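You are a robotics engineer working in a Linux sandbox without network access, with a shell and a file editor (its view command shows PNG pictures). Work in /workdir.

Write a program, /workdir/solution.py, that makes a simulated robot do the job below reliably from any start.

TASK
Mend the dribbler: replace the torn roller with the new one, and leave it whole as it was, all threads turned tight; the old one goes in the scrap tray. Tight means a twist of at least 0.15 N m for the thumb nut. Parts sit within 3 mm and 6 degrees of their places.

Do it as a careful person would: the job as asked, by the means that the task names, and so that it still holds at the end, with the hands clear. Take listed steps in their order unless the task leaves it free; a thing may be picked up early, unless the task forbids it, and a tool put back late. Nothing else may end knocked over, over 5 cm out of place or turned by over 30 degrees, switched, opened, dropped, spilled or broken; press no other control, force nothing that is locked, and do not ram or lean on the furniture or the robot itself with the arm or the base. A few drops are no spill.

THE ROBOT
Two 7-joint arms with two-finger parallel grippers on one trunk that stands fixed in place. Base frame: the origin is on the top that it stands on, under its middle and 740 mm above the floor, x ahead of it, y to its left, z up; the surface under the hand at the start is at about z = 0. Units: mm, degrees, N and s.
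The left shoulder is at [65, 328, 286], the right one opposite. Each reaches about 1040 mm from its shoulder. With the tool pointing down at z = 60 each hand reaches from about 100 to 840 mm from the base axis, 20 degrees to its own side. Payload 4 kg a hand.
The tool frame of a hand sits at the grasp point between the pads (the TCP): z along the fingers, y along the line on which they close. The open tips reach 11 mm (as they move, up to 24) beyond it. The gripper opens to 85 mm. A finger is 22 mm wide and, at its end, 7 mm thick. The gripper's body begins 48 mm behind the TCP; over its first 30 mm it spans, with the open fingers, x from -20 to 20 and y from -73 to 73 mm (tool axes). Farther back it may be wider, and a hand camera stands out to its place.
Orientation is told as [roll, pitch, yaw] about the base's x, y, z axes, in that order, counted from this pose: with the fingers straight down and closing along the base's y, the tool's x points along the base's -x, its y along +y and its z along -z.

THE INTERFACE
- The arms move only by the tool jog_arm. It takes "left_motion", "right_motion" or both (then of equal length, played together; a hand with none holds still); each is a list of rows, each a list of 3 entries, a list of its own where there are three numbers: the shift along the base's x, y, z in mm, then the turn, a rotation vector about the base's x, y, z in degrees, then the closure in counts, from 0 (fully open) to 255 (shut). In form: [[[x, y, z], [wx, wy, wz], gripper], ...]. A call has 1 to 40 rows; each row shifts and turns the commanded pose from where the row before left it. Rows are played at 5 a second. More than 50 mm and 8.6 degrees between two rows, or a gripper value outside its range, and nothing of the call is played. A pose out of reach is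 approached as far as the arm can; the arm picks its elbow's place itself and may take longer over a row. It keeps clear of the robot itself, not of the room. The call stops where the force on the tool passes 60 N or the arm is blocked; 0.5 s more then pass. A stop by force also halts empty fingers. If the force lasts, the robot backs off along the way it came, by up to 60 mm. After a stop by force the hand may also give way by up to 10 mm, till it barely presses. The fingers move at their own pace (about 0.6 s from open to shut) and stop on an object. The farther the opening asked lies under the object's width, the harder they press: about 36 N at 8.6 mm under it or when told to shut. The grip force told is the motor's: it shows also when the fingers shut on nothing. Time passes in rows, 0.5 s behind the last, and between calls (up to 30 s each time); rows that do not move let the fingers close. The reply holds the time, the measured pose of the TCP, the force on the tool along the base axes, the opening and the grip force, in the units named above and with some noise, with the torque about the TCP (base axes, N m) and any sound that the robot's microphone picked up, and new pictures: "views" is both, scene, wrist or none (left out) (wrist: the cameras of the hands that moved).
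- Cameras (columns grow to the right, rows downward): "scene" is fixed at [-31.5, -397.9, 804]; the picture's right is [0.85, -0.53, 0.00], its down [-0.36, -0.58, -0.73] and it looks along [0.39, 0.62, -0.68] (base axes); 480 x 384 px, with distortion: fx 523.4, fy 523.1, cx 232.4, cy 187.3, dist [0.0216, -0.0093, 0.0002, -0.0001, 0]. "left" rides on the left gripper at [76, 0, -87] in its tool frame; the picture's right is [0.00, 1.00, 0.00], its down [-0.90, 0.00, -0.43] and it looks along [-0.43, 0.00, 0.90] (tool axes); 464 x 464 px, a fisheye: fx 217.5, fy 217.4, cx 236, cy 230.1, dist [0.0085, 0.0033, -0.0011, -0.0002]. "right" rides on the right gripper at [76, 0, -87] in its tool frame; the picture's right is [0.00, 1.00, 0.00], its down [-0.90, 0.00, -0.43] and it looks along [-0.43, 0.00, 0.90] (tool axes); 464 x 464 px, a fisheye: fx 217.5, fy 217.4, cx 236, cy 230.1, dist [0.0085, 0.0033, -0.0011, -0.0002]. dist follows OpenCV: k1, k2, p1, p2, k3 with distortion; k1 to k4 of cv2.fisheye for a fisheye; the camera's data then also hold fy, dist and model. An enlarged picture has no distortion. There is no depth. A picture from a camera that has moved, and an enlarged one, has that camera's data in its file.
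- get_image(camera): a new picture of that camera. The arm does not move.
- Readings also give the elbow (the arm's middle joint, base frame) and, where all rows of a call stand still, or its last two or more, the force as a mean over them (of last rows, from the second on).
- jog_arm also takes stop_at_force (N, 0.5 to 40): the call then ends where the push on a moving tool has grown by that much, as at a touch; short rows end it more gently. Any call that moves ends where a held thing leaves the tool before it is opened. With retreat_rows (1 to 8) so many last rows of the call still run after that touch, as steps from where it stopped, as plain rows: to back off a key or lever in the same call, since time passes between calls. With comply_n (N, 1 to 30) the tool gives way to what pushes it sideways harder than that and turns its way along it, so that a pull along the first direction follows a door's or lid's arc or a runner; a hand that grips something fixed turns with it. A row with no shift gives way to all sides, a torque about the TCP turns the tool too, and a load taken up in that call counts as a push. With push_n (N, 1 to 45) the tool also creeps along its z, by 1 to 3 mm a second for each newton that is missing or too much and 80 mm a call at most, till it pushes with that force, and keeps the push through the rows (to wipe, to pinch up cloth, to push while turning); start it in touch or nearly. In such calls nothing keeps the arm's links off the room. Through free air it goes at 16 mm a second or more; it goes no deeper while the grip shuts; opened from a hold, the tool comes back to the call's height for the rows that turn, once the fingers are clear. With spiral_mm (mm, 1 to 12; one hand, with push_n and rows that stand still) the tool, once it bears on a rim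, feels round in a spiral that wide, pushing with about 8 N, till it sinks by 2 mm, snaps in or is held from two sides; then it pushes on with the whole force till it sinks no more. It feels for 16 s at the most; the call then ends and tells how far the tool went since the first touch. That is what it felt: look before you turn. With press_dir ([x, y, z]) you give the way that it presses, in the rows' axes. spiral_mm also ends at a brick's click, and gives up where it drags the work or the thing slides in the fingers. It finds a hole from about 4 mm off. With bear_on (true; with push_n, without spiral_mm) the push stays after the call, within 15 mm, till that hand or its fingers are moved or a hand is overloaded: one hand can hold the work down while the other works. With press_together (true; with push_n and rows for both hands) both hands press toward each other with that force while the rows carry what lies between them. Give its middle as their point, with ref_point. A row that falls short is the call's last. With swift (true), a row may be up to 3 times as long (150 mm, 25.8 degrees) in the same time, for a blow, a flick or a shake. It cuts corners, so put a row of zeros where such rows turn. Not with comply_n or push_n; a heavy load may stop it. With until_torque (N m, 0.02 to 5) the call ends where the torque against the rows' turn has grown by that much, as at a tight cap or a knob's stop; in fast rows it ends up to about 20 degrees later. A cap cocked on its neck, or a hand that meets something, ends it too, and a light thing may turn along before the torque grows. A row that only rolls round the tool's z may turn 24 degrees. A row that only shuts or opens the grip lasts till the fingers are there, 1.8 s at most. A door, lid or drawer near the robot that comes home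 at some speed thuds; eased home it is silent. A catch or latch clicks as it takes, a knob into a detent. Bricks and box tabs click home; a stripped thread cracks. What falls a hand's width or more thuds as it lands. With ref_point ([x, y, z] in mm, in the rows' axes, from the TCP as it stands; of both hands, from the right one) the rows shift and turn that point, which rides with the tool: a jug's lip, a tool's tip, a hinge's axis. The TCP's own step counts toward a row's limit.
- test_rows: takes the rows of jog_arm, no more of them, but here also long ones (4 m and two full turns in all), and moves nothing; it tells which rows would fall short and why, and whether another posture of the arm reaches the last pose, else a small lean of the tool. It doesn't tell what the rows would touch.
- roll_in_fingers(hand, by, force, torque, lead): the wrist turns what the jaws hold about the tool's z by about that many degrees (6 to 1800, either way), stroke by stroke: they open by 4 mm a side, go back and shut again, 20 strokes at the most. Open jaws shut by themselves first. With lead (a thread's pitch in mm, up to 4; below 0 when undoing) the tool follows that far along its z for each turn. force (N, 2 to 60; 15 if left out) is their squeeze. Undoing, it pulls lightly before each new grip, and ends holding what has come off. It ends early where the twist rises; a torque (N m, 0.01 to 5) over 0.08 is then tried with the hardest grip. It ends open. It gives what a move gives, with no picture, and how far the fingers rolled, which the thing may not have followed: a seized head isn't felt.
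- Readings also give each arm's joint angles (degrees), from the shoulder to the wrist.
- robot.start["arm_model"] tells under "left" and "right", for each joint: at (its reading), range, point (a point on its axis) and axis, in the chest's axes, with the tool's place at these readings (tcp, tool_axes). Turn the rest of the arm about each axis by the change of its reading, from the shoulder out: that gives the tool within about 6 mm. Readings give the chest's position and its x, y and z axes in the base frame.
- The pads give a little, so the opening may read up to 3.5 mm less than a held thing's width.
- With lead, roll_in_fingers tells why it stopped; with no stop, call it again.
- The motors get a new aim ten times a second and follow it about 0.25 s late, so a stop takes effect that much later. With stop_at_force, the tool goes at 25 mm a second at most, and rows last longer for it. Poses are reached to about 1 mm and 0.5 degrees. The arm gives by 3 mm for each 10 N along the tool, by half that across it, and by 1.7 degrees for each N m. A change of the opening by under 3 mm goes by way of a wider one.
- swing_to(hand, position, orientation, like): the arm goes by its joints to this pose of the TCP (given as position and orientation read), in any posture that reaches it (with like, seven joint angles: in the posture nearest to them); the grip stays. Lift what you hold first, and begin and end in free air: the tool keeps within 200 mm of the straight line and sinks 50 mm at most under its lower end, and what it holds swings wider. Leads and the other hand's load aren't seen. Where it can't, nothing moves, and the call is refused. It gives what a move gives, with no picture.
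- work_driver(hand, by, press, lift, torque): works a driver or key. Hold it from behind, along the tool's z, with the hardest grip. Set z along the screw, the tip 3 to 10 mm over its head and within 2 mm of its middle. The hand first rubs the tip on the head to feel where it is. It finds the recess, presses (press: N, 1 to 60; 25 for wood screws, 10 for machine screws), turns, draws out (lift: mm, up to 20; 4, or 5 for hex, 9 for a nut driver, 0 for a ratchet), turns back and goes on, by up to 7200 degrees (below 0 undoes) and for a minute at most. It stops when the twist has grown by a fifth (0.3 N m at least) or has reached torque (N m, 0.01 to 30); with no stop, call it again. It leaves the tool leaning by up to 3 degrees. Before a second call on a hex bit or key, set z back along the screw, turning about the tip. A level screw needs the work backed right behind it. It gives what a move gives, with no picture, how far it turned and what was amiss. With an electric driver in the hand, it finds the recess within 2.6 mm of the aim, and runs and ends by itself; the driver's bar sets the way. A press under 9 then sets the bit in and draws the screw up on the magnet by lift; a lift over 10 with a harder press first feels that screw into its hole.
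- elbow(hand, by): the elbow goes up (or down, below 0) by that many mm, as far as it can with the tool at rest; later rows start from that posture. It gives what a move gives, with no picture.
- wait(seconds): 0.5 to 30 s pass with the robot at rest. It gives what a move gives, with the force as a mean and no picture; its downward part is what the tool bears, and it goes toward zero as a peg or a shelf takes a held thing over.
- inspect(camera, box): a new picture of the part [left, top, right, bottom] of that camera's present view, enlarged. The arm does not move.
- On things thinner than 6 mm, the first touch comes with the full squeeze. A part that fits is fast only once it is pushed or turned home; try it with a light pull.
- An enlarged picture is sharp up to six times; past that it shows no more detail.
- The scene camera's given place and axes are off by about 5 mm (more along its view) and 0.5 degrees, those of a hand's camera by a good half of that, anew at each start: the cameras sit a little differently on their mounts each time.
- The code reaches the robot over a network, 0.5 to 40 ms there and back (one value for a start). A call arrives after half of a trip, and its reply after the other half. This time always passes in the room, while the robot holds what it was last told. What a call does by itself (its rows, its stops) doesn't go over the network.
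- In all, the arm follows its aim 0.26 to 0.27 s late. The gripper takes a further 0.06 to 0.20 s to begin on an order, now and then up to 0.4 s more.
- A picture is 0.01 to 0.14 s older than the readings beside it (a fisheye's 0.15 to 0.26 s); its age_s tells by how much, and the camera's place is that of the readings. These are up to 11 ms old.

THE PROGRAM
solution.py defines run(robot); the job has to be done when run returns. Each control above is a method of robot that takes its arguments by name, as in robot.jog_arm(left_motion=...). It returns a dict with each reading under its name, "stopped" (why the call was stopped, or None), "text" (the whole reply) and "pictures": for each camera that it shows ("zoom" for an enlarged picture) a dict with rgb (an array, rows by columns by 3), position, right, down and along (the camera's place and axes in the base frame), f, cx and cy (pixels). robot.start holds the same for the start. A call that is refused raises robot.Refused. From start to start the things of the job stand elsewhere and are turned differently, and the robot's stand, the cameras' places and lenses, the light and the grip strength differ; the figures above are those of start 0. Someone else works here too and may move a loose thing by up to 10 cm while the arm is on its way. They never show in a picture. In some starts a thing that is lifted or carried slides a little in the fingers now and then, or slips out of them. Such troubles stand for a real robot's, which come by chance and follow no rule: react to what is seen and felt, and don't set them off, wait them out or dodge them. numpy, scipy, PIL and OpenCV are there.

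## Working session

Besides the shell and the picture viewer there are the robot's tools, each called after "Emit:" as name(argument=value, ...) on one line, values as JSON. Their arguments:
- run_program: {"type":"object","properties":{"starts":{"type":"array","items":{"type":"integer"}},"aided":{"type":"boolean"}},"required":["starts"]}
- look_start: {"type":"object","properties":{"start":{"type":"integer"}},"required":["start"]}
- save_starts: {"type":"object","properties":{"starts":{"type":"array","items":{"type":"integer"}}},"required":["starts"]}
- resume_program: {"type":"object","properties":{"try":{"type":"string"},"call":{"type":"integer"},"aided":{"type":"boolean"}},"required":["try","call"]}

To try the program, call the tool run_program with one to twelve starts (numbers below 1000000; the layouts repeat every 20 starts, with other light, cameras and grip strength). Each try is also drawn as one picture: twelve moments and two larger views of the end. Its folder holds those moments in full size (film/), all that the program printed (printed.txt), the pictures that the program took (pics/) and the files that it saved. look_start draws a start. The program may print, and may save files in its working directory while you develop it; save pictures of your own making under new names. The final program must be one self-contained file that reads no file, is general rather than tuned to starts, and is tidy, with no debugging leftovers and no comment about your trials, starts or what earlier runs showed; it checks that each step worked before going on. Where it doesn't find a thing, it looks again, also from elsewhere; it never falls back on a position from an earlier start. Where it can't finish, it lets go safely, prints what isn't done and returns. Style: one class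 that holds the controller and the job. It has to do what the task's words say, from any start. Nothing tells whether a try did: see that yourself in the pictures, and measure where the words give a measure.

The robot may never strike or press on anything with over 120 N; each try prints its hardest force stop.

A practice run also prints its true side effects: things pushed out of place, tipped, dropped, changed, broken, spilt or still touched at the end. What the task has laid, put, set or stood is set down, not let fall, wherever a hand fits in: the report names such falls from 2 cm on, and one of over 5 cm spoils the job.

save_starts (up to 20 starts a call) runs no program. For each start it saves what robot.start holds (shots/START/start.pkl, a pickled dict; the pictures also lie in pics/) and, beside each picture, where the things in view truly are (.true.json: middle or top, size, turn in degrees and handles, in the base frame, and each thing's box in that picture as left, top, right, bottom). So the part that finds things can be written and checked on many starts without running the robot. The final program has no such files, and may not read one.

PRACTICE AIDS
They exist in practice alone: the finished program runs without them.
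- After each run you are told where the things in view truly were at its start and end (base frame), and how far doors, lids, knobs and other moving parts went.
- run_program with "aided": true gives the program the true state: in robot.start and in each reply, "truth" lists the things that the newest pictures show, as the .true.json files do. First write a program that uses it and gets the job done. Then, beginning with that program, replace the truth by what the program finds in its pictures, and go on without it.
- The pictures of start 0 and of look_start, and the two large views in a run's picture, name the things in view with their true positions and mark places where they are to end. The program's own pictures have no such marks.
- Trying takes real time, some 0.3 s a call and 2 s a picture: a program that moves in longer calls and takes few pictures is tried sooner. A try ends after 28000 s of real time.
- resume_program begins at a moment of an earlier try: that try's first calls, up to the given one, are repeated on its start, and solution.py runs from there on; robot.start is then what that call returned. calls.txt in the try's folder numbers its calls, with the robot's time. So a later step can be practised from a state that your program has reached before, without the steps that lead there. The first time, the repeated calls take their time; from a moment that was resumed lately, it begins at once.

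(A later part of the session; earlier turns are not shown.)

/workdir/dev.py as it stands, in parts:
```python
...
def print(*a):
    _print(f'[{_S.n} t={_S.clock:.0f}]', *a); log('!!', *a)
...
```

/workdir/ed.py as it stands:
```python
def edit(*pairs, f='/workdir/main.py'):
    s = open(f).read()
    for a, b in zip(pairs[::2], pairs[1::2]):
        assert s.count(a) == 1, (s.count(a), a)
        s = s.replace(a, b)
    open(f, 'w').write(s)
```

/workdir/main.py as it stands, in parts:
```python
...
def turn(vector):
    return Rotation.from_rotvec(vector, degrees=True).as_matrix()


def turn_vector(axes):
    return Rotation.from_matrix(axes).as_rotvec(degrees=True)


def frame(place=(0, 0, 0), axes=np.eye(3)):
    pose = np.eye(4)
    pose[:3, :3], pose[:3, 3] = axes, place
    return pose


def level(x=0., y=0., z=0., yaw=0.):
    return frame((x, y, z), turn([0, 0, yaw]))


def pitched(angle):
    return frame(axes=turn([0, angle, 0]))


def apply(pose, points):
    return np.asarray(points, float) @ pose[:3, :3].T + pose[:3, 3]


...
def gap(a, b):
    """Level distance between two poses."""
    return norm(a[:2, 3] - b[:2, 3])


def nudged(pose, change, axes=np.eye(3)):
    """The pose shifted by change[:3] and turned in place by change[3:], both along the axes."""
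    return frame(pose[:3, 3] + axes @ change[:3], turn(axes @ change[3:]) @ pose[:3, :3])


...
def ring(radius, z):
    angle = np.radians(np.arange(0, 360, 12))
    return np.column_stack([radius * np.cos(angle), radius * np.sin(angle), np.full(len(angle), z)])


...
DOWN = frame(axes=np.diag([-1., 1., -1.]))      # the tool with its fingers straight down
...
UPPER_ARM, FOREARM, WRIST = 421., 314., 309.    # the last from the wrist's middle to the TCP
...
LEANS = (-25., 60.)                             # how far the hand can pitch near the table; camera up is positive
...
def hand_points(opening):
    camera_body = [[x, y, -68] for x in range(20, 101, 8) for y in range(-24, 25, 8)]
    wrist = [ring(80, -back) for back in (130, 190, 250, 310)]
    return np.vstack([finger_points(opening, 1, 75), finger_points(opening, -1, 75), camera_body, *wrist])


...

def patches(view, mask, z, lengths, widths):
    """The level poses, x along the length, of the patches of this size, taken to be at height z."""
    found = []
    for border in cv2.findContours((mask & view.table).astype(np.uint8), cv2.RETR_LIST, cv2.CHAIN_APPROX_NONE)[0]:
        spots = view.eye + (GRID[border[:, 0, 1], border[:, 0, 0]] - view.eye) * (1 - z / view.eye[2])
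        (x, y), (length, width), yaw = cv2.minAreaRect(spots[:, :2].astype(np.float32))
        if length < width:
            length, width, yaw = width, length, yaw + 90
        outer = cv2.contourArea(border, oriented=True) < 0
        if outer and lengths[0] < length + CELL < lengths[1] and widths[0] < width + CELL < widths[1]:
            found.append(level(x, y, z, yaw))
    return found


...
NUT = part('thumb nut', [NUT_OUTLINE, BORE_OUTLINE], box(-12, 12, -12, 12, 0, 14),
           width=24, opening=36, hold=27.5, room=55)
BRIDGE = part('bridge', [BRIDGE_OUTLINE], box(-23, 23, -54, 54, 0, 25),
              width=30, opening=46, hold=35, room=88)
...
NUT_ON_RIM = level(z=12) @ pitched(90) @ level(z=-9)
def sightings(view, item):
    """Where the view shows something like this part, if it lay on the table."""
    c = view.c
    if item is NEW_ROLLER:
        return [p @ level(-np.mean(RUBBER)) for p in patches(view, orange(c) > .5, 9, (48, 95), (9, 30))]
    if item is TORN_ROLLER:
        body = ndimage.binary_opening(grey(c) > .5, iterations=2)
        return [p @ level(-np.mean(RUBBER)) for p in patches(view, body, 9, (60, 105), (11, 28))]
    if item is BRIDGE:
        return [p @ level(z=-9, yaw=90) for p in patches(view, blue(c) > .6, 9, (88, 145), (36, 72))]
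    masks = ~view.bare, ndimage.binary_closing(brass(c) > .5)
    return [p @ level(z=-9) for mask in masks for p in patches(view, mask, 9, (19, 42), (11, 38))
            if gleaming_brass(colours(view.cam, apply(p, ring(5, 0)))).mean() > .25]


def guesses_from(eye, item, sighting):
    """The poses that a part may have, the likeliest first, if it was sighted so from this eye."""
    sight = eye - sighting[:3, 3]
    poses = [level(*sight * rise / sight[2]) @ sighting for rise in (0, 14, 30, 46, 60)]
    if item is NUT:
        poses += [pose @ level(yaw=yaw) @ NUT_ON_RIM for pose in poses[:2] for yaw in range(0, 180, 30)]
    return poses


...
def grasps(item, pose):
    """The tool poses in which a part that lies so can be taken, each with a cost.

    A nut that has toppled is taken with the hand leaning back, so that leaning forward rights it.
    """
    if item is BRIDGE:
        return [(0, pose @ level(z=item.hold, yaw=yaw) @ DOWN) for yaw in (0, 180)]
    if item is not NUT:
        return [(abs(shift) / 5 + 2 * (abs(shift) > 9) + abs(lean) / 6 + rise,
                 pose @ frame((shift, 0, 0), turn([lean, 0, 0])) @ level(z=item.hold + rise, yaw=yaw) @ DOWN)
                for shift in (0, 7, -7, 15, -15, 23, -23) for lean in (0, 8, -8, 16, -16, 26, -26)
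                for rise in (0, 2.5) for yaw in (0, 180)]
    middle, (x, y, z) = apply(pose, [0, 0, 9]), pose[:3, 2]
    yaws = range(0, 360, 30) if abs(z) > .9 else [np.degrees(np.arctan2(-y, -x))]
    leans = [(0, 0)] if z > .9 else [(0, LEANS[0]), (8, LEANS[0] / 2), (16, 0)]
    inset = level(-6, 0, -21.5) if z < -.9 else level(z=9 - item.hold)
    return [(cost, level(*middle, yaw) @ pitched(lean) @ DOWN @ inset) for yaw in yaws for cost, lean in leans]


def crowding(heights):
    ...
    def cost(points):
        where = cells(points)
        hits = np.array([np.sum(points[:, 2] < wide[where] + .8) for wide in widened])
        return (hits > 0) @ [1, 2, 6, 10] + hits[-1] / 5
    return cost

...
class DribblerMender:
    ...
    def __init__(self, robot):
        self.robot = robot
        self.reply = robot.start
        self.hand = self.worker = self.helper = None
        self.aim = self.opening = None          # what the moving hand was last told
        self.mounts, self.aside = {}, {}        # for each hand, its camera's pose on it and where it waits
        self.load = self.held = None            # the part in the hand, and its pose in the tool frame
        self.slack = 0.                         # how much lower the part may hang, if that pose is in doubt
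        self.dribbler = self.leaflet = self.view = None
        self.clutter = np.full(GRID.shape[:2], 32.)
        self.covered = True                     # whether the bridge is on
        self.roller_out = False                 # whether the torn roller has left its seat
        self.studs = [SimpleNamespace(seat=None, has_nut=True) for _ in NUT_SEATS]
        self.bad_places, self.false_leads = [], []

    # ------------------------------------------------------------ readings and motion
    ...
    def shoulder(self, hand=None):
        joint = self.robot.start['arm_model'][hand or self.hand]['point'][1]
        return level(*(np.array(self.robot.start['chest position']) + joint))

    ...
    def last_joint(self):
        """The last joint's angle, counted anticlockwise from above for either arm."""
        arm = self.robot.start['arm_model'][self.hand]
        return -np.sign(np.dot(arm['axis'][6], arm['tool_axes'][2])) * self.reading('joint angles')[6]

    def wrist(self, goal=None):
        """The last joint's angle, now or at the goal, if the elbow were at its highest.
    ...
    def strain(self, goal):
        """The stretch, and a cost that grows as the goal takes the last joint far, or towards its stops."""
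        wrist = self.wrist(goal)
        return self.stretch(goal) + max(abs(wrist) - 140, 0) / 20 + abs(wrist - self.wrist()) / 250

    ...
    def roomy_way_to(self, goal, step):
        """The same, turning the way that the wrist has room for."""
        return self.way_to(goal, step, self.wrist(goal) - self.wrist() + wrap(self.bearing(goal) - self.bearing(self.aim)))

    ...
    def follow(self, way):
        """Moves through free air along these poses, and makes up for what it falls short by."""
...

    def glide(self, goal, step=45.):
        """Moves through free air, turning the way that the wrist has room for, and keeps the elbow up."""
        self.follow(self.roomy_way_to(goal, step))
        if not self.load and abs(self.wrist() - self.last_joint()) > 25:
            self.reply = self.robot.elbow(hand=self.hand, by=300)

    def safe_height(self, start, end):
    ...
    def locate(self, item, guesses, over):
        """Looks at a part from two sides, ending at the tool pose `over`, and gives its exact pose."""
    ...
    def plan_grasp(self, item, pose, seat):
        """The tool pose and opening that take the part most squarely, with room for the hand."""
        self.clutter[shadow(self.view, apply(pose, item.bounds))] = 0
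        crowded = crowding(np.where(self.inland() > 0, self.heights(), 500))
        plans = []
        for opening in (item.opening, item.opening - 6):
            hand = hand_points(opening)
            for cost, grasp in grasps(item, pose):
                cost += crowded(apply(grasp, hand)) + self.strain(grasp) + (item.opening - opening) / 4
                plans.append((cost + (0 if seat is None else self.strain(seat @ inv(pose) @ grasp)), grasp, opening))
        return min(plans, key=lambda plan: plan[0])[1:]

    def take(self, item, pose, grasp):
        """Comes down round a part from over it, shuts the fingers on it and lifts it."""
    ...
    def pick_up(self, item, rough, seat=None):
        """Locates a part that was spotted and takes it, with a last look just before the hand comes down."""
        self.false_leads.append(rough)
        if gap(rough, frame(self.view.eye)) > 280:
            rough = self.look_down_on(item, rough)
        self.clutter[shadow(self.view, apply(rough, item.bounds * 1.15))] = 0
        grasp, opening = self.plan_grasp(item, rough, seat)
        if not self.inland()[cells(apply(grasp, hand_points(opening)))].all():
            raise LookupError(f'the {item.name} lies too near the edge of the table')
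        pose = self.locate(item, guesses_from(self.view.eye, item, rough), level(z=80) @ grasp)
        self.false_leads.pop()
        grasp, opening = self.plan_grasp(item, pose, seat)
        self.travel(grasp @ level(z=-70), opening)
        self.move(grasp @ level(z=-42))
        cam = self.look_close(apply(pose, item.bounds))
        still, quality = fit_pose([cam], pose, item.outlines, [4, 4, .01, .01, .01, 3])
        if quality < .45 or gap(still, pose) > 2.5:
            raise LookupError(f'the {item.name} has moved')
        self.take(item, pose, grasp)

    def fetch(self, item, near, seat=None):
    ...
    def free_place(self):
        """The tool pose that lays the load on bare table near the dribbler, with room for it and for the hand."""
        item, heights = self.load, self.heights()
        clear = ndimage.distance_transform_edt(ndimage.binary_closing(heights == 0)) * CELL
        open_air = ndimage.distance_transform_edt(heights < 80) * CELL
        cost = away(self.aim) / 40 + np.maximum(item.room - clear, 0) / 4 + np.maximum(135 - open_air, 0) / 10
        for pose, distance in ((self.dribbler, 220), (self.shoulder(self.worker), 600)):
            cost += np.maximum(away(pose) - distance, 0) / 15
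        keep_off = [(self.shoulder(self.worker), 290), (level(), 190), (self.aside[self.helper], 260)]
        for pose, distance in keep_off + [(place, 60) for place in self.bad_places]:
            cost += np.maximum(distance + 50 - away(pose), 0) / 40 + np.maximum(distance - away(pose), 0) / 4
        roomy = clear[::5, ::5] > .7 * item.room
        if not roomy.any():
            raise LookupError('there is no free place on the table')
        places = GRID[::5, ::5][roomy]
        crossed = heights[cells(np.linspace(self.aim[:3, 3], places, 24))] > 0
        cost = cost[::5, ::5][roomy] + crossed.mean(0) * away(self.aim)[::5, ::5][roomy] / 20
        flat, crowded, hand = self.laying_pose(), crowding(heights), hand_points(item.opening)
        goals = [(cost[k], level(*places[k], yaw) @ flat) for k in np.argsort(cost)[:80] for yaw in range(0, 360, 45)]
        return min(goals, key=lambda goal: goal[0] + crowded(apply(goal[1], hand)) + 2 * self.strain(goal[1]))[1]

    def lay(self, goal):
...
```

```bash
cd /workdir && cp main.py main_v3.py && cat > e10.py <<'EOF'
from ed import edit
edit('''    wrist = [ring(80, -back) for back in (130, 190, 250, 310)]
''','''    wrist = [ring(40, -back) for back in range(70, 130, 10)] + [ring(80, -back) for back in range(130, 311, 30)]
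''',
'''        return (hits > 0) @ [1, 2, 6, 10] + hits[-1] / 5
''','''        return (hits > 0) @ [1, 2, 6, 25] + hits[-1] / 5
''',
'''    for border in cv2.findContours((mask & view.table).astype(np.uint8), cv2.RETR_LIST, cv2.CHAIN_APPROX_NONE)[0]:
''','''    for border in cv2.findContours(mask.astype(np.uint8), cv2.RETR_LIST, cv2.CHAIN_APPROX_NONE)[0]:
''',
'''def patches(view, mask, z, lengths, widths):
    """The level poses, x along the length, of the patches of this size, taken to be at height z."""
    found = []
''','''def patches(view, mask, z, lengths, widths, fringe=0):
    """The level poses, x along the length, of the patches of this size, taken to be at height z.

    They have to lie on the table, or within so many cells of it.
    """
    found, mask = [], mask & view.seen & ndimage.maximum_filter(view.table, 2 * fringe + 1)
''',
'''patches(view, body, 9, (60, 105), (11, 28))''','''patches(view, body, 9, (60, 105), (11, 28), 10)''',
'''        poses += [pose @ level(yaw=yaw) @ NUT_ON_RIM for pose in poses[:2] for yaw in range(0, 180, 30)]
    return poses
''','''        return poses + [pose @ level(yaw=yaw) @ NUT_ON_RIM for pose in poses[:2] for yaw in range(0, 180, 30)]
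    slopes = [frame(axes=turn(axis * angle)) for axis in np.eye(3)[int(item is not BRIDGE):2] for angle in (35, -35)]
    return poses + [pose @ slope for pose in poses[1:4:2] for slope in slopes]
''',
'''    yaws = range(0, 360, 30) if abs(z) > .9 else [np.degrees(np.arctan2(-y, -x))]
    leans = [(0, 0)] if z > .9 else [(0, LEANS[0]), (8, LEANS[0] / 2), (16, 0)]
    inset = level(-6, 0, -21.5) if z < -.9 else level(z=9 - item.hold)
    return [(cost, level(*middle, yaw) @ pitched(lean) @ DOWN @ inset) for yaw in yaws for cost, lean in leans]
''','''    yaws = range(0, 360, 15) if abs(z) > .9 else [np.degrees(np.arctan2(-y, -x)) + yaw for yaw in (0, 180)]
    leans = [(0, 0)] if z > .9 else [(0, LEANS[0]), (8, LEANS[0] / 2), (16, 0)]
    inset = level(-6, 0, -21.5) if z < -.9 else level(z=9 - item.hold)
    poses = [(cost + abs(shift) / 2, level(*middle, yaw) @ pitched(lean) @ DOWN @ level(shift) @ inset)
             for yaw in yaws for cost, lean in leans for shift in (0, 6, -6)]
    return [(cost + 18 * (grasp[:3, 0] @ pose[:3, 2] < -.6), grasp) for cost, grasp in poses]
''',
'''        self.bad_places, self.false_leads = [], []
''','''        self.bad_places, self.false_leads, self.failed_grasps = [], [], []
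''',
'''                cost += crowded(apply(grasp, hand)) + self.strain(grasp) + (item.opening - opening) / 4
''','''                cost += crowded(apply(grasp, hand)) + self.strain(grasp) + (item.opening - opening) / 4
                cost += sum(12 * likeness(grasp, failed) for failed in self.failed_grasps)
''',
'''def nudged(pose''','''def likeness(a, b):
    """One for equal poses, fading as they differ."""
    return np.exp(-gap(a, b) / 30 - norm(turn_vector(a[:3, :3].T @ b[:3, :3])) / 30)


def nudged(pose''',
'''        pose = self.locate(item, guesses_from(self.view.eye, item, rough), level(z=80) @ grasp)
        self.false_leads.pop()
        grasp, opening = self.plan_grasp(item, pose, seat)
''','''        self.failed_grasps.append(grasp)
        pose = self.locate(item, guesses_from(self.view.eye, item, rough), level(z=80) @ grasp)
        self.false_leads.pop()
        first = self.failed_grasps.pop()
        grasp, opening = self.plan_grasp(item, pose, seat)
        self.failed_grasps += [first, grasp]
''',
'''        if quality < .45 or gap(still, pose) > 2.5:
            raise LookupError(f'the {item.name} has moved')
        self.take(item, pose, grasp)
''','''        if quality < .45 or gap(still, pose) > 4:
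            raise LookupError(f'the {item.name} has moved')
        self.take(item, pose, grasp)
        self.failed_grasps.clear()
''',
'''        self.follow(self.roomy_way_to(goal, step))
        if not self.load and abs(self.wrist() - self.last_joint()) > 25:
            self.reply = self.robot.elbow(hand=self.hand, by=300)
''','''        self.raise_elbow()
        self.follow(self.roomy_way_to(goal, step))
        self.raise_elbow()
''',
'''    def glide(self''','''    def raise_elbow(self):
        if not self.load and abs(self.wrist() - self.last_joint()) > 25:
            self.reply = self.robot.elbow(hand=self.hand, by=300)

    def glide(self''',
'''        return min(goals, key=lambda goal: goal[0] + crowded(apply(goal[1], hand)) + 2 * self.strain(goal[1]))[1]
''','''
        def awkwardness(goal):
            near_helper = max(250 - gap(goal @ level(z=-WRIST), self.shoulder(self.helper)), 0)
            return crowded(apply(goal, hand)) + 2 * self.strain(goal) + near_helper / 20
        return min(goals, key=lambda goal: goal[0] + awkwardness(goal[1]))[1]
''')
EOF
python3 e10.py && python3 - <<'EOF'
import sys; sys.path.insert(0,'/workdir')
from main import *
np.set_printoptions(precision=2,suppress=True)
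for pose in (level(0,0,0)@NUT_ON_RIM, level(z=14)@pitched(180)):
    G=grasps(NUT,pose); print(len(G), pose[:3,2])
    for c,g in G[:18:3]: print(c,g[:3,3],g[:3,0],g[:3,2], round(g[:3,0]@pose[:3,2],2))
EOF
```

```text
18 [1. 0. 0.]
0.0 [ 7.82  0.   28.77] [ 0.91  0.   -0.42] [-0.42 -0.   -0.91] 0.91
8.0 [ 4.    0.   30.06] [ 0.98  0.   -0.22] [-0.22 -0.   -0.98] 0.98
16.0 [ 0.   0.  30.5] [1. 0. 0.] [ 0.  0. -1.] 1.0
18.0 [-7.82  0.   28.77] [-0.91  0.   -0.42] [ 0.42  0.   -0.91] -0.91
26.0 [-4.    0.   30.06] [-0.98  0.   -0.22] [ 0.22  0.   -0.98] -0.98
34.0 [ 0.   0.  30.5] [-1.  0.  0.] [ 0.  0. -1.] -1.0
216 [ 0.  0. -1.]
0.0 [-3.65  0.   27.02] [-0.91  0.   -0.42] [ 0.42  0.   -0.91] 0.42
8.0 [ 1.2   0.   27.29] [-0.98  0.   -0.22] [ 0.22  0.   -0.98] 0.22
16.0 [ 6.   0.  26.5] [-1.  0.  0.] [ 0.  0. -1.] -0.0
0.0 [-3.52 -0.94 27.02] [-0.88 -0.23 -0.42] [ 0.41  0.11 -0.91] 0.42
8.0 [ 1.16  0.31 27.29] [-0.94 -0.25 -0.22] [ 0.21  0.06 -0.98] 0.22
16.0 [ 5.8   1.55 26.5 ] [-0.97 -0.26  0.  ] [ 0.  0. -1.] -0.0
```

```bash
cd /workdir && ls -lt | head -30 && wc -l main.py dev.py tw2.py && cat build.sh && cat tw2.py && cat dev.py
```

```text
total 338412
-rw-r--r--  1 agent agent     66158 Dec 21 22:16 main.py
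-rw-r--r--  1 agent agent      4989 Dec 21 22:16 e10.py
-rw-r--r--  1 agent agent     64885 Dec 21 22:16 main_v3.py
-rw-r--r--  1 agent agent   1746851 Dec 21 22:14 m.png
-rw-r--r--  1 agent agent       330 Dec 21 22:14 t27.py
drwxr-xr-x 71 agent agent      4096 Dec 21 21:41 runs
-rw-r--r--  1 agent agent     70882 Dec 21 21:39 solution.py
-rw-r--r--  1 agent agent       892 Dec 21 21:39 e9.py
-rw-r--r--  1 agent agent      2180 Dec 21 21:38 e8.py
-rw-r--r--  1 agent agent       334 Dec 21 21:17 e7.py
-rw-r--r--  1 agent agent      1719 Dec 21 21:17 tw2.py
-rw-r--r--  1 agent agent      1055 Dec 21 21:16 t26.py
-rw-r--r--  1 agent agent      4278 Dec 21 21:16 dev.py
-rw-r--r--  1 agent agent      4255 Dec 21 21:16 e6.py
-rw-r--r--  1 agent agent      1085 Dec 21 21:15 t25.py
-rw-r--r--  1 agent agent    163002 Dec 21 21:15 R.pkl
-rw-r--r--  1 agent agent      1812 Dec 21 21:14 t24.py
-rw-r--r--  1 agent agent     88338 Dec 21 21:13 bad.pkl
-rw-r--r--  1 agent agent      1466 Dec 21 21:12 t23.py
-rw-r--r--  1 agent agent      1195 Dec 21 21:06 t22.py
-rw-r--r--  1 agent agent       748 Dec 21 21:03 t21.py
-rw-r--r--  1 agent agent 343922537 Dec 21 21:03 set1.pkl
-rw-r--r--  1 agent agent      1157 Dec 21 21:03 mk1.py
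-rw-r--r--  1 agent agent       871 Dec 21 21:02 t20.py
-rw-r--r--  1 agent agent       881 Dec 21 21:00 t19.py
-rw-r--r--  1 agent agent      3996 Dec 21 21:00 e5.py
-rw-r--r--  1 agent agent       218 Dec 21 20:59 t18.py
-rw-r--r--  1 agent agent      1473 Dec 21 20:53 tw3.py
-rw-r--r--  1 agent agent      6295 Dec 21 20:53 e4.py
 1409 main.py
   79 dev.py
   32 tw2.py
 1520 total
#!/bin/sh
cat main.py dev.py $1 > solution.py

# fault injection: DROPS[start] = {(item, nth carry of it): row at which the fingers open}
def inject(m, drops):
    count = {}
    carry, proxy = m.carry, m.robot
    def rigged(goal):
        name = m.load.name; count[name] = count.get(name, 0) + 1
        at = drops.get((name, count[name]))
        if at is None: return carry(goal)
        real = Proxy.__getattr__(proxy, 'jog_arm')
        def jog(**k):
            del proxy.jog_arm
            rows = k[m.hand + '_motion']
            first = next(i for i, r in enumerate(rows) if np.hypot(*r[0][:2]) > .3 or i == len(rows) - 1)
            n = min(max(first + at if at >= 0 else len(rows) + at, 0), len(rows) - 1)
            wide = int((85 - m.load.width - 14) * 3)
            rows = rows[:n] + [[r[0], r[1], wide] for r in (rows + [m.row()] * 3)[n:n + 2]] + [m.row()] * 2
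            print('INJECTED drop of', name, 'row', n, 'of', len(k[m.hand + '_motion']))
            r = real(**{m.hand + '_motion': rows})
            r = real(**{m.hand + '_motion': [[[0, 0, 0], [0, 0, 0], 255]]})
            return dict(r, stopped='the held thing left the tool')
        proxy.jog_arm = jog
        return carry(goal)
    m.carry = rigged
def TWEAK(m):
    rng = np.random.default_rng(int(m.robot.start['pictures']['right']['rgb'].astype(int).sum()) + SEED)
    keys = [('thumb nut', 1), ('thumb nut', 2), ('thumb nut', 3), ('thumb nut', 4), ('bridge', 1), ('bridge', 2), ('torn roller', 1), ('new roller', 1)]
    p = np.array([1, 1, 1, 1, 2, 2, 4, 3.]); p /= p.sum()
    drops = {keys[k]: int(rng.choice([2, 3, 4, 6, 8, 10, -2, -3, -5])) for k in rng.choice(len(keys), COUNT, replace=False, p=p)}
    print('DROPS', drops)
    inject(m, drops)
SEED, COUNT = 0, 2


# ======================= DEV HARNESS =======================
import pickle, time, traceback
np.set_printoptions(precision=2, suppress=True, linewidth=200)
_LOG = open('log.txt', 'w')
_S = SimpleNamespace(n=0, truth=[], m=None, depth=0, pics=[], clock=0)
def log(*a):
    _print(' ' * _S.depth, *a, file=_LOG); _LOG.flush()
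_print = print
def print(*a):
    _print(f'[{_S.n} t={_S.clock:.0f}]', *a); log('!!', *a)
def P(p):
    if isinstance(p, np.ndarray) and p.shape == (4, 4):
        q = p @ DOWN if p[2, 2] < 0 else p
        return f'{p[:3, 3]} {Rotation.from_matrix(q[:3, :3]).as_euler("xyz", degrees=True)}'
    if isinstance(p, np.ndarray) and p.size > 20: return '[..]'
    if hasattr(p, 'name'): return p.name
    if isinstance(p, tuple): return ' '.join(map(P, p))
    if isinstance(p, (SimpleNamespace, list)) or callable(p): return '.'
    return str(p)
class Proxy:
    def __init__(s, r): s.r = r; s.start = r.start; s.Refused = r.Refused
    def __getattr__(s, name):
        def f(**k):
            r = getattr(s.r, name)(**k); _S.n += 1; m = _S.m; h = m.hand
            if r.get('truth'): _S.truth = r['truth']
            if h + '_position' in r:
                _S.clock = r['clock']
                rows = k.get(h + '_motion', [])
                o = {a: b for a, b in k.items() if 'motion' not in a}
                log(f'#{_S.n} {r["clock"]:.0f} {len(rows)}r', o or '', r[h + '_position'], r[h + '_orientation'], 'F', r.get(h + '_mean force', r[h + '_contact_force']), 'M', r[h + '_moment'], 'w', r[h + '_gripper_width'], 'j7', r[h + '_joint angles'][6], 'ez', round(r[h + '_elbow'][2]), (r['stopped'] or '')[:110])
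                extra = [l for l in r['text'].split('\n') if l and not l.startswith(('left_', 'right_', 'chest', 'clock')) and 'truth' not in l[:10]]
                extra = [l for l in extra if any(w in l.lower() for w in ('sound', 'thud', 'click', 'crack', 'hear', 'spiral', 'sank', 'short', 'reach'))]
                if extra: log('   >>', ' | '.join(extra)[:300])
            else:
                log(f'#{_S.n}', name, k)
            return r
        return f
def truth(*names):
    for t in _S.truth:
        if any(n in t['name'] for n in names): log('   TRUTH', t['name'], t.get('centre'), t.get('yaw'), t.get('tilt'))
def _wrap(name, after=None):
    f = getattr(DribblerMender, name)
    def g(self, *a, **k):
        log('>', name, *map(P, a)); _S.depth += 1
        try:
            r = f(self, *a, **k)
            if r is not None and name not in ('survey',): log('=', P(r))
            if after: after(self, r, *a)
            return r
        finally: _S.depth -= 1
    setattr(DribblerMender, name, g)
def _keep(name):
    f = getattr(DribblerMender, name)
    def g(self, *a):
        cam = f(self, *a)
        _S.pics.append((_S.n, {k: v for k, v in vars(cam).items() if k != 'rgb'} | {'hidden': None if cam.hidden is None else np.packbits(cam.hidden)},
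                        dict(tool=self.tool(), held=self.held, load=self.load and self.load.name, dribbler=self.dribbler, truth=_S.truth, mount=self.mounts[self.hand])))
        pickle.dump(_S.pics, open('pics.pkl', 'wb'))
        return cam
    setattr(DribblerMender, name, g)
_keep('look'); _keep('look_close')
_fit = fit
def fit(scene, spread, reaches=(24, 12, 6, 3)):
    x, q = _fit(scene, spread, reaches); log('   fit', x, round(q, 2)); return x, q
for _n in ('stand_aside', 'survey', 'plan_grasp', 'take', 'fetch', 'find', 'pick_up', 'carry', 'change_to', 'look_down_on', 'look_round', 'lay', 'park', 'unscrew', 'put_nut_on', 'bears_twist', 'screw_on', 'straddle', 'start_thread', 'nut_is_down', 'free_place', 'scrap_torn_roller', 'bring_over', 'check_seated', 'seat_new_roller', 'seat_bridge', 'spot_part', 'let_go'):
    if hasattr(DribblerMender, _n): _wrap(_n)
_wrap('calibrate', lambda m, r: (log('dribbler', P(m.dribbler), 'mount', m.mounts[m.hand][:3, 3]), truth('bridge')))
_wrap('locate', lambda m, r, item, *a: truth(item.name))
_wrap('measure_load', lambda m, r: (log('held', P(m.held), 'world', P(m.tool() @ m.held)), truth(m.load.name)))
def run(robot):
    m = _S.m = DribblerMender(Proxy(robot))
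    if 'TWEAK' in globals(): TWEAK(m)
    try:
        m.mend()
    except Exception:
        print(traceback.format_exc())
    print('end')
```

```bash
cd /workdir && sed -n 1,480p main.py
```

```text
"""Mend the dribbler: swap the torn roller for the new one and close it up again.

One hand does the work and finds everything with its own camera. Lengths are in mm, angles in
degrees, and poses are 4 x 4 matrices in the base frame.
"""
from types import SimpleNamespace

import cv2
import numpy as np
from numpy.linalg import inv, norm
from scipy import ndimage
from scipy.spatial.transform import Rotation


# ---------------------------------------------------------------- geometry

def turn(vector):
    return Rotation.from_rotvec(vector, degrees=True).as_matrix()


def turn_vector(axes):
    return Rotation.from_matrix(axes).as_rotvec(degrees=True)


def frame(place=(0, 0, 0), axes=np.eye(3)):
    pose = np.eye(4)
    pose[:3, :3], pose[:3, 3] = axes, place
    return pose


def level(x=0., y=0., z=0., yaw=0.):
    return frame((x, y, z), turn([0, 0, yaw]))


def pitched(angle):
    return frame(axes=turn([0, angle, 0]))


def apply(pose, points):
    return np.asarray(points, float) @ pose[:3, :3].T + pose[:3, 3]


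def heading(pose):
    """Direction of the pose's x axis about the vertical."""
    return np.degrees(np.arctan2(pose[1, 0], pose[0, 0]))


def wrap(angle):
    return (angle + 180) % 360 - 180


def gap(a, b):
    """Level distance between two poses."""
    return norm(a[:2, 3] - b[:2, 3])


def likeness(a, b):
    """One for equal poses, fading as they differ."""
    return np.exp(-gap(a, b) / 30 - norm(turn_vector(a[:3, :3].T @ b[:3, :3])) / 30)


def nudged(pose, change, axes=np.eye(3)):
    """The pose shifted by change[:3] and turned in place by change[3:], both along the axes."""
    return frame(pose[:3, 3] + axes @ change[:3], turn(axes @ change[3:]) @ pose[:3, :3])


def unrolled(pose, up):
    """The pose turned about its own x axis till its z axis is as near to up as it gets."""
    side = np.cross(up, pose[:3, 0])
    side /= norm(side)
    return frame(pose[:3, 3], np.column_stack([pose[:3, 0], side, np.cross(pose[:3, 0], side)]))


def box(x0, x1, y0, y1, z0, z1):
    return np.array([[x, y, z] for x in (x0, x1) for y in (y0, y1) for z in (z0, z1)], float)


def solid(corners):
    """Points all through a box."""
    spans = [np.linspace(low, high, int((high - low) / 6) + 2) for low, high in zip(corners.min(0), corners.max(0))]
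    return np.stack(np.meshgrid(*spans), -1).reshape(-1, 3)


def ring(radius, z):
    angle = np.radians(np.arange(0, 360, 12))
    return np.column_stack([radius * np.cos(angle), radius * np.sin(angle), np.full(len(angle), z)])


# ---------------------------------------------------------------- the hand and the dribbler

DOWN = frame(axes=np.diag([-1., 1., -1.]))      # the tool with its fingers straight down
UP = np.array([0., 0., 1.])
STILL = [0., 0., 0.]
SHUT, WIDE = 0., 85.
UPPER_ARM, FOREARM, WRIST = 421., 314., 309.    # the last from the wrist's middle to the TCP
TIP = 23.3                                      # how far the fingertips reach beyond the TCP
NUT_OPENING = 31.                               # round a nut on its stud; any wider meets the bridge's block
LEANS = (-25., 60.)                             # how far the hand can pitch near the table; camera up is positive
SWING = 120.                                    # a stroke at a nut takes the wrist this far either way


def finger_points(opening, side, back):
    """Points in one finger and its links, in the tool frame, up to `back` behind the TCP."""
    behind = np.arange(-TIP, back, 3.2)
    knots = [-TIP, -17.2, -17, 25, 48, 75]
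    half = np.interp(behind, knots, [11, 11, 11, 14, 20, 38])
    thick = np.interp(behind, knots, [7.5, 7.5, 13.5, 32, 50, 54])
    return np.array([[x * w, side * (opening / 2 + y * t), -z]
                     for z, w, t in zip(behind, half, thick)
                     for x in np.linspace(-1, 1, 7) for y in np.linspace(0, 1, 5)])


def hand_points(opening):
    camera_body = [[x, y, -68] for x in range(20, 101, 8) for y in range(-24, 25, 8)]
    wrist = [ring(40, -back) for back in range(70, 130, 10)] + [ring(80, -back) for back in range(130, 311, 30)]
    return np.vstack([finger_points(opening, 1, 75), finger_points(opening, -1, 75), camera_body, *wrist])


# The dribbler's frame lies on the table under the bridge's middle, with x towards the studs.
PLATE = box(-55, 45, -80, 80, 0, 8)
CHEEKS = [box(-25, 24, 40, 52, 0, 46), box(-25, 24, -52, -40, 0, 46)]
STUDS = [box(9, 15, 43, 49, 0, 68), box(9, 15, -49, -43, 0, 68)]
DRIVE = [box(-5, 11, -28, 13, 0, 32), box(-9, 15, -38, -24, 0, 36)]
BODY = [PLATE, *CHEEKS, *STUDS, *DRIVE]
COVER = [box(-23, 23, -54, 54, 0, 55), box(-13, 10, -15, 15, 0, 71),       # the bridge in its place
         ring(12, 69) + [12, -46, 0], ring(12, 69) + [12, 46, 0]]           # and the nuts on it
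ROLLER_SEAT = level(-11, 0, 40, -90)            # a roller's x axis points to its gear
BRIDGE_SEAT = level(z=46)
NUT_SEATS = [level(12, -46, 55), level(12, 46, 55)]
THREAD_RISE = 5.                                # a nut's height over its seat where the thread begins
STROKE_RISE = .8 * SWING / 180                  # from the thread's pitch
TIGHT = 0.23                                    # N m, with a margin over the 0.15 asked for
RUBBER = (-36.5, 30.5)                          # the ends of the rubber along a roller
TRAY = np.array([[x * 80, y * 50, z] for x, y in ((1, .8), (.87, 1)) for x in (x, -x) for y in (y, -y) for z in (0, 30)])
LEAFLET_SLOPE, LEAFLET_DEPTH = 265 / 193, 200.


# ---------------------------------------------------------------- colours

def chroma(rgb, tint=(0., 0.)):
    """Red and blue against green, as logarithms counted from the table's tint, and lightness."""
    logs = np.log(np.asarray(rgb, np.float32) + 8)
    return SimpleNamespace(r=logs[..., 0] - logs[..., 1] - tint[0],
                           b=logs[..., 2] - logs[..., 1] - tint[1], light=logs.max(-1), green=logs[..., 1])


def table_tint(picture):
    c = chroma(picture['rgb'][60:250, 100:360])
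    table = (c.r < -.04) & (c.b < -.12) & (c.light > 4)
    return np.median(c.r[table]), np.median(c.b[table])


def ramp(value, low, high):
    return np.clip((value - low) / (high - low), 0, 1)


def not_table(c):
    return ramp(np.hypot(c.r, c.b), .04, .24)


def warm(c):
    return ramp(c.r, .05, .32)


def wooden(c):
    return (c.r > .2) & (c.r < .65) & (c.b > -.4) & (c.b < 0)


def pale(c):
    return (abs(c.r - .23) < .15) & (abs(c.b - .2) < .2)


def blue(c):
    return ramp(c.b - c.r, 0, .6)


def red(c):
    return ramp(c.r, .6, 1) * ramp(c.b, -.4, -.15)


def orange(c):
    return ramp(c.r, .38, .72) * ramp(-c.b, .15, .45) * ramp(c.r + .5 * c.b, .05, .3) * ramp(c.light, 3.9, 4.6)


def gleaming_orange(c):
    return orange(c) + .55 * warm(c) * ramp(c.light, 3.9, 4.6)


def brass(c):
    return ramp(-c.b, .3, .55) * ramp(c.r + .5 * c.b, .3, .15)


def gleaming_brass(c):
    white = ramp(c.green, 5.3, 5.48) * not_table(c) * ramp(c.r, .45, .33)
    bluish = ramp(c.green, 4.75, 4.95) * ramp(c.light, 5.1, 5.3) * ramp(c.b - c.r, .1, .35)
    return np.maximum(brass(c), np.maximum(white, bluish))


def grey(c):
    return ramp(np.hypot(c.r - .3, c.b - .07), .27, .12) * ramp(c.light, 5.35, 5.15)


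def dark(c):
    return -(c.light + c.b) / .5


# ---------------------------------------------------------------- pictures

def camera(picture, pose, tint):
    return SimpleNamespace(
        rgb=picture['rgb'].astype(np.float32), pose=pose, tint=tint, hidden=None,
        f=np.array([picture['f'], picture.get('fy', picture['f'])]),
        centre=np.array([picture['cx'], picture['cy']]),
        dist=picture['dist'] if picture.get('model') == 'fisheye' else None)


def given_pose(picture):
    axes = np.column_stack([picture[name] for name in ('right', 'down', 'along')])
    return frame(picture['position'], Rotation.from_matrix(axes).as_matrix())


def project(cam, points):
    q = (np.asarray(points, float) - cam.pose[:3, 3]) @ cam.pose[:3, :3]
    if cam.dist is None:
        return q[..., :2] / np.maximum(q[..., 2:], 1) * cam.f + cam.centre
    radius = np.hypot(q[..., 0], q[..., 1]) + 1e-9
    angle = np.arctan2(radius, q[..., 2])
    bent = angle * np.polyval([*cam.dist[::-1], 1], angle ** 2)
    return q[..., :2] * (bent / radius)[..., None] * cam.f + cam.centre


def sample(image, px):
    px = np.asarray(px, np.float32)
    return cv2.remap(image, px[..., 0], px[..., 1], cv2.INTER_LINEAR)


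def colours(cam, points):
    """The chroma that the picture shows at a list of points."""
    return chroma(sample(cam.rgb, project(cam, points)[None])[0], cam.tint)


def visible(cam, px):
    return sample(cam.hidden, px) + (sample(np.ones_like(cam.hidden), px) == 0) == 0


def fill_hull(mask, px):
    cv2.fillConvexPoly(mask, cv2.convexHull(np.round(px).astype(np.int32)), 1)
    return mask


# ---------------------------------------------------------------- fitting outlines

def outline(rim, colour, keep=lambda points, pose: True):
    """rim(camera, pose) gives a thing's border, inside which it has this colour; keep picks the parts to trust."""
    return SimpleNamespace(rim=rim, colour=colour, keep=keep)


def convex_rim(corners):
    def rim(cam, pose):
        px = project(cam, apply(pose, corners)).astype(np.float32)
        return corners[cv2.convexHull(px, returnPoints=False).ravel()]
    return rim


def rubber_rim(cam, pose):
    """The border of a roller's rubber as the camera sees it; the gear hides one end face."""
    eye = apply(inv(pose), cam.pose[:3, 3])
    half = np.arccos(9 / np.hypot(eye[1], eye[2]))
    plain_end = 2 * np.pi - half if eye[0] < RUBBER[0] else -half
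    angle = np.arctan2(eye[2], eye[1]) + np.r_[np.linspace(-half, half, 16), np.linspace(half, plain_end, 16)]
    return np.column_stack([np.repeat(RUBBER[::-1], 16), 9 * np.cos(angle), 9 * np.sin(angle)])


def bore_rim(cam, pose):
    """The mouth of a nut's bore that faces the camera."""
    return ring(2.9, 14 if apply(inv(pose), cam.pose[:3, 3])[2] > 7 else 0)


def clear_on_nut(points, pose):
    """Of a nut that lies flat only the upper face, since its side mirrors what is round it."""
    z, upright = points[:, 2], pose[2, 2]
    return (z - 9) * np.sign(upright) > 4.9 if abs(upright) > .7 else abs(z - 2) > 1.9


def rubber_outlines(sides, ends):
    """The two sides of a roller's rubber, its end at the gear and its plain end, by their colours."""
    return [outline(rubber_rim, sides, lambda p, _: (p[:, 0] > RUBBER[0]) & (p[:, 0] < RUBBER[1])),
            outline(rubber_rim, ends, lambda p, _: p[:, 0] >= RUBBER[1]),
            outline(rubber_rim, ends, lambda p, _: p[:, 0] <= RUBBER[0])]


PLATE_OUTLINE = outline(convex_rim(PLATE), warm)
BRIDGE_OUTLINE = outline(convex_rim(box(-22.9, 22.9, -53.9, 53.9, 6, 9)), blue,
                         lambda p, _: (p[:, 2] > 8.9) | (abs(p[:, 1]) < 32))
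TRAY_OUTLINE = outline(convex_rim(TRAY), red)
NUT_OUTLINE = outline(convex_rim(np.vstack([ring(6.9, 0), ring(11.6, 4), ring(11.6, 14)])), gleaming_brass, clear_on_nut)
BORE_OUTLINE = outline(bore_rim, dark)


def trace(cam, pose, shape, reach):
    """Seeks the outline's edge within `reach` pixels of where the pose puts it.

    Gives the points of the outline that were matched, their normals and matches in the picture,
    and how many points were in view.
    """
    rim = shape.rim(cam, pose)
    px = project(cam, apply(pose, rim))
    side = np.roll(px, -1, 0) - px
    length = norm(side, axis=1)
    ends = np.cumsum(length)
    along = np.arange(1.5, ends[-1], 3)
    k = np.searchsorted(ends, along)
    points = rim[k] + (np.roll(rim, -1, 0) - rim)[k] * (1 - (ends[k] - along) / length[k])[:, None]
    outward = np.sign(np.sum(px[:, 0] * side[:, 1] - px[:, 1] * side[:, 0]))
    normals = outward * side[k, ::-1] * [1, -1] / length[k, None]
    px = project(cam, apply(pose, points))

    offsets = np.arange(-reach - 3, reach + 3.1, .5)
    rays = px[:, None] + normals[:, None] * offsets[:, None]
    rgb = sample(cam.rgb, rays)
    score = shape.colour(chroma(rgb, cam.tint))
    fall = score[:, 4:-6] - score[:, 6:-4] + .5 * (score[:, :-10] - score[:, 10:])
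    best = np.argmax(fall[:, 1:-1] - .1 * abs(offsets[6:-6]) / reach, 1) + 6
    window = np.arange(len(px))[:, None], best[:, None] + np.arange(-6, 7)
    rgb, score = rgb[window], score[window]
    inner, outer = rgb[:, :2].mean(1), rgb[:, -2:].mean(1)
    contrast = np.maximum(np.sum((inner - outer) ** 2, 1), 1)
    share = np.einsum('nkc,nc->nk', rgb[:, 2:-2] - outer[:, None], inner - outer) / contrast[:, None]
    matches = px + normals * (offsets[best] - 2.25 + .5 * np.clip(share, 0, 1).sum(1))[:, None]

    shown = visible(cam, px[None])[0] & shape.keep(points, pose)
    good = shown & visible(cam, rays[window]).all(1) & (score[:, :2].mean(1) - score[:, -2:].mean(1) > .45)
    return points[good], normals[good], matches[good], shown.sum()


def fit(scene, spread, reaches=(24, 12, 6, 3)):
    """Finds the numbers x that lay scene(x), a list of (camera, pose, outline), on the pictures.

    spread tells how far each number may be from zero. Also gives the share of the edges that fit.
    """
    x, stiffness = np.zeros(len(spread)), 1 / np.square(spread)
    for reach in reaches:
        traced = [trace(*item, reach) for item in scene(x)]

        def misses(trial):
            return np.concatenate([np.sum((project(cam, apply(pose, points)) - matches) * normals, 1)
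                                   for (cam, pose, _), (points, normals, matches, _) in zip(scene(trial), traced)])

        for scale in (reach, reach / 2, reach / 4, reach / 4):
            miss = misses(x)
            slope = np.column_stack([(misses(x + step) - miss) * 100 for step in np.eye(len(x)) / 100])
            weighted = slope.T / (1 + (miss / scale) ** 2)
            x = x - np.linalg.solve(weighted @ slope + np.diag(stiffness), weighted @ miss + stiffness * x)
    return x, np.sum(abs(misses(x)) < 2) / max(sum(item[3] for item in traced), 20)


def fit_pose(cams, guess, outlines, spread, axes=np.eye(3), reaches=(32, 16, 8, 4, 3)):
    def scene(change):
        pose = nudged(guess, change, axes)
        return [(cam, pose, shape) for cam in cams for shape in outlines]

    change, quality = fit(scene, spread, reaches)
    return nudged(guess, change, axes), quality


def best_fit(cams, guess, outlines, spread, axes=np.eye(3)):
    """The best of three fits that begin at different places along the part's x axis."""
    fits = [fit_pose(cams, guess @ level(shift), outlines, spread, axes) for shift in (0, -7, 7)]
    return max(fits, key=lambda found: found[1] - gap(found[0], guess) / 400)


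def gear_ahead(cam, roller):
    """How much more brass there is at the end of the rubber to which the x axis points than at the other."""
    eye = apply(inv(roller), cam.pose[:3, 3])
    angle = np.arctan2(eye[2], eye[1]) + np.linspace(-1, 1, 15)
    band = np.array([[s, 8.5 * np.cos(a), 8.5 * np.sin(a)] for s in range(-6, 15) for a in angle])
    ahead = colours(cam, apply(roller, band + [RUBBER[1], 0, 0]))
    behind = colours(cam, apply(roller, band * [-1, 1, 1] + [RUBBER[0], 0, 0]))
    return brass(ahead).mean() - brass(behind).mean()


def holes_ahead(cam, bridge, x):
    """Whether the blue is broken, by holes or nuts, on the side to which the x axis points."""
    spots = np.vstack([ring(r, 9) + [x, y, 0] for r in (.7, 1.8) for y in (-46, 46)])
    ahead, behind = (colours(cam, apply(bridge, spots * [side, 1, 1])) for side in (1, -1))
    return np.mean(blue(ahead) * np.exp(ahead.light)) < np.mean(blue(behind) * np.exp(behind.light))


# ---------------------------------------------------------------- the table from above

CELL = 2.
GRID = np.stack(np.meshgrid(np.arange(0, 820, CELL), np.arange(-850, 850, CELL), [0.], indexing='ij'), -1)[:, :, 0]


def cells(points):
    index = np.round((points[..., :2] - GRID[0, 0, :2]) / CELL).astype(int)
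    return tuple(np.clip(index[..., k], 0, GRID.shape[k] - 1) for k in (0, 1))


def away(pose):
    """Each cell's level distance from the pose."""
    return norm(GRID[..., :2] - pose[:2, 3], axis=-1)


def peak(score):
    return GRID[np.unravel_index(score.argmax(), score.shape)]


def footprint(points):
    return fill_hull(np.zeros(GRID.shape[:2], np.uint8), np.column_stack(cells(points)[::-1])) > 0


def shadow(view, points):
    """The cells that a convex thing covers in a view from above, with a small rim."""
    dropped = view.eye + (points - view.eye) * (view.eye[2] / (view.eye[2] - points[:, 2:]))
    return ndimage.binary_dilation(footprint(dropped), iterations=2)


def from_above(cam, laden=False):
    """Lays a fisheye picture on the table, and tells what stands on the table from what does not."""
    px = project(cam, GRID)
    off = px - cam.centre
    seen = (off[..., 1] < 20) & (norm(off, axis=-1) < 238) & (abs(off) < 224).all(-1)
    if laden:
        seen &= (off[..., 1] < -75) | (abs(off[..., 0]) > 115)
    c = chroma(sample(cam.rgb, px), cam.tint)
    bare = seen & (not_table(c) < .5) & (c.light > 3.4)
    labels, _ = ndimage.label(ndimage.binary_opening(seen & (bare | ~pale(c))))
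    mostly_table = np.flatnonzero(np.bincount(labels[bare & (labels > 0)], minlength=1) > 1500)
    table = ndimage.binary_fill_holes(np.isin(labels, mostly_table))
    return SimpleNamespace(cam=cam, eye=cam.pose[:3, 3], c=c, seen=seen, table=table, bare=bare & table)


def patches(view, mask, z, lengths, widths, fringe=0):
    """The level poses, x along the length, of the patches of this size, taken to be at height z.

    They have to lie on the table, or within so many cells of it.
    """
    found, mask = [], mask & view.seen & ndimage.maximum_filter(view.table, 2 * fringe + 1)
    for border in cv2.findContours(mask.astype(np.uint8), cv2.RETR_LIST, cv2.CHAIN_APPROX_NONE)[0]:
        spots = view.eye + (GRID[border[:, 0, 1], border[:, 0, 0]] - view.eye) * (1 - z / view.eye[2])
        (x, y), (length, width), yaw = cv2.minAreaRect(spots[:, :2].astype(np.float32))
        if length < width:
            length, width, yaw = width, length, yaw + 90
        outer = cv2.contourArea(border, oriented=True) < 0
        if outer and lengths[0] < length + CELL < lengths[1] and widths[0] < width + CELL < widths[1]:
            found.append(level(x, y, z, yaw))
    return found


def spot_dribbler(view):
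    """The dribbler is a blue bar on a wooden plate with table round it, unlike its printed likeness."""
    for bar in patches(view, blue(view.c) > .6, 55, (88, 125), (36, 62)):
        pose = level(*bar[:2, 3], 0, heading(bar) + 90)
        if not holes_ahead(view.cam, pose @ BRIDGE_SEAT, 15):
            pose = pose @ level(yaw=180)
        plate = footprint(apply(pose, PLATE))
        around = footprint(apply(pose, box(-80, 70, -105, 105, 0, 0))) & ~plate
        if wooden(view.c)[plate].mean() > .2 and view.bare[around].mean() > .3:
            return pose
    return None


def spot_tray(view):
    return next((p @ level(z=-25) for p in patches(view, red(view.c) > .5, 25, (140, 190), (82, 128))), None)


def is_empty(cam, tray):
    floor = apply(tray, [[x, y, 12] for x in range(-30, 31, 4) for y in range(-38, 39, 2)])
    return red(colours(cam, floor)).mean() > .9


def reaches_over_rim(roller, tray):
    ends = apply(inv(tray) @ roller, [[-48, 0, 0], [48, 0, 0]])
    return gap(roller, tray) < 120 and (abs(ends[:, :2]) > TRAY.max(0)[:2]).any()


def spot_leaflet(view, near):
    """The footprint of the leaning leaflet, from the longest straight border of the table nearby."""
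    border = GRID[view.table & ndimage.binary_dilation(view.seen & ~view.table)][:, :2] - near[:2, 3]
```

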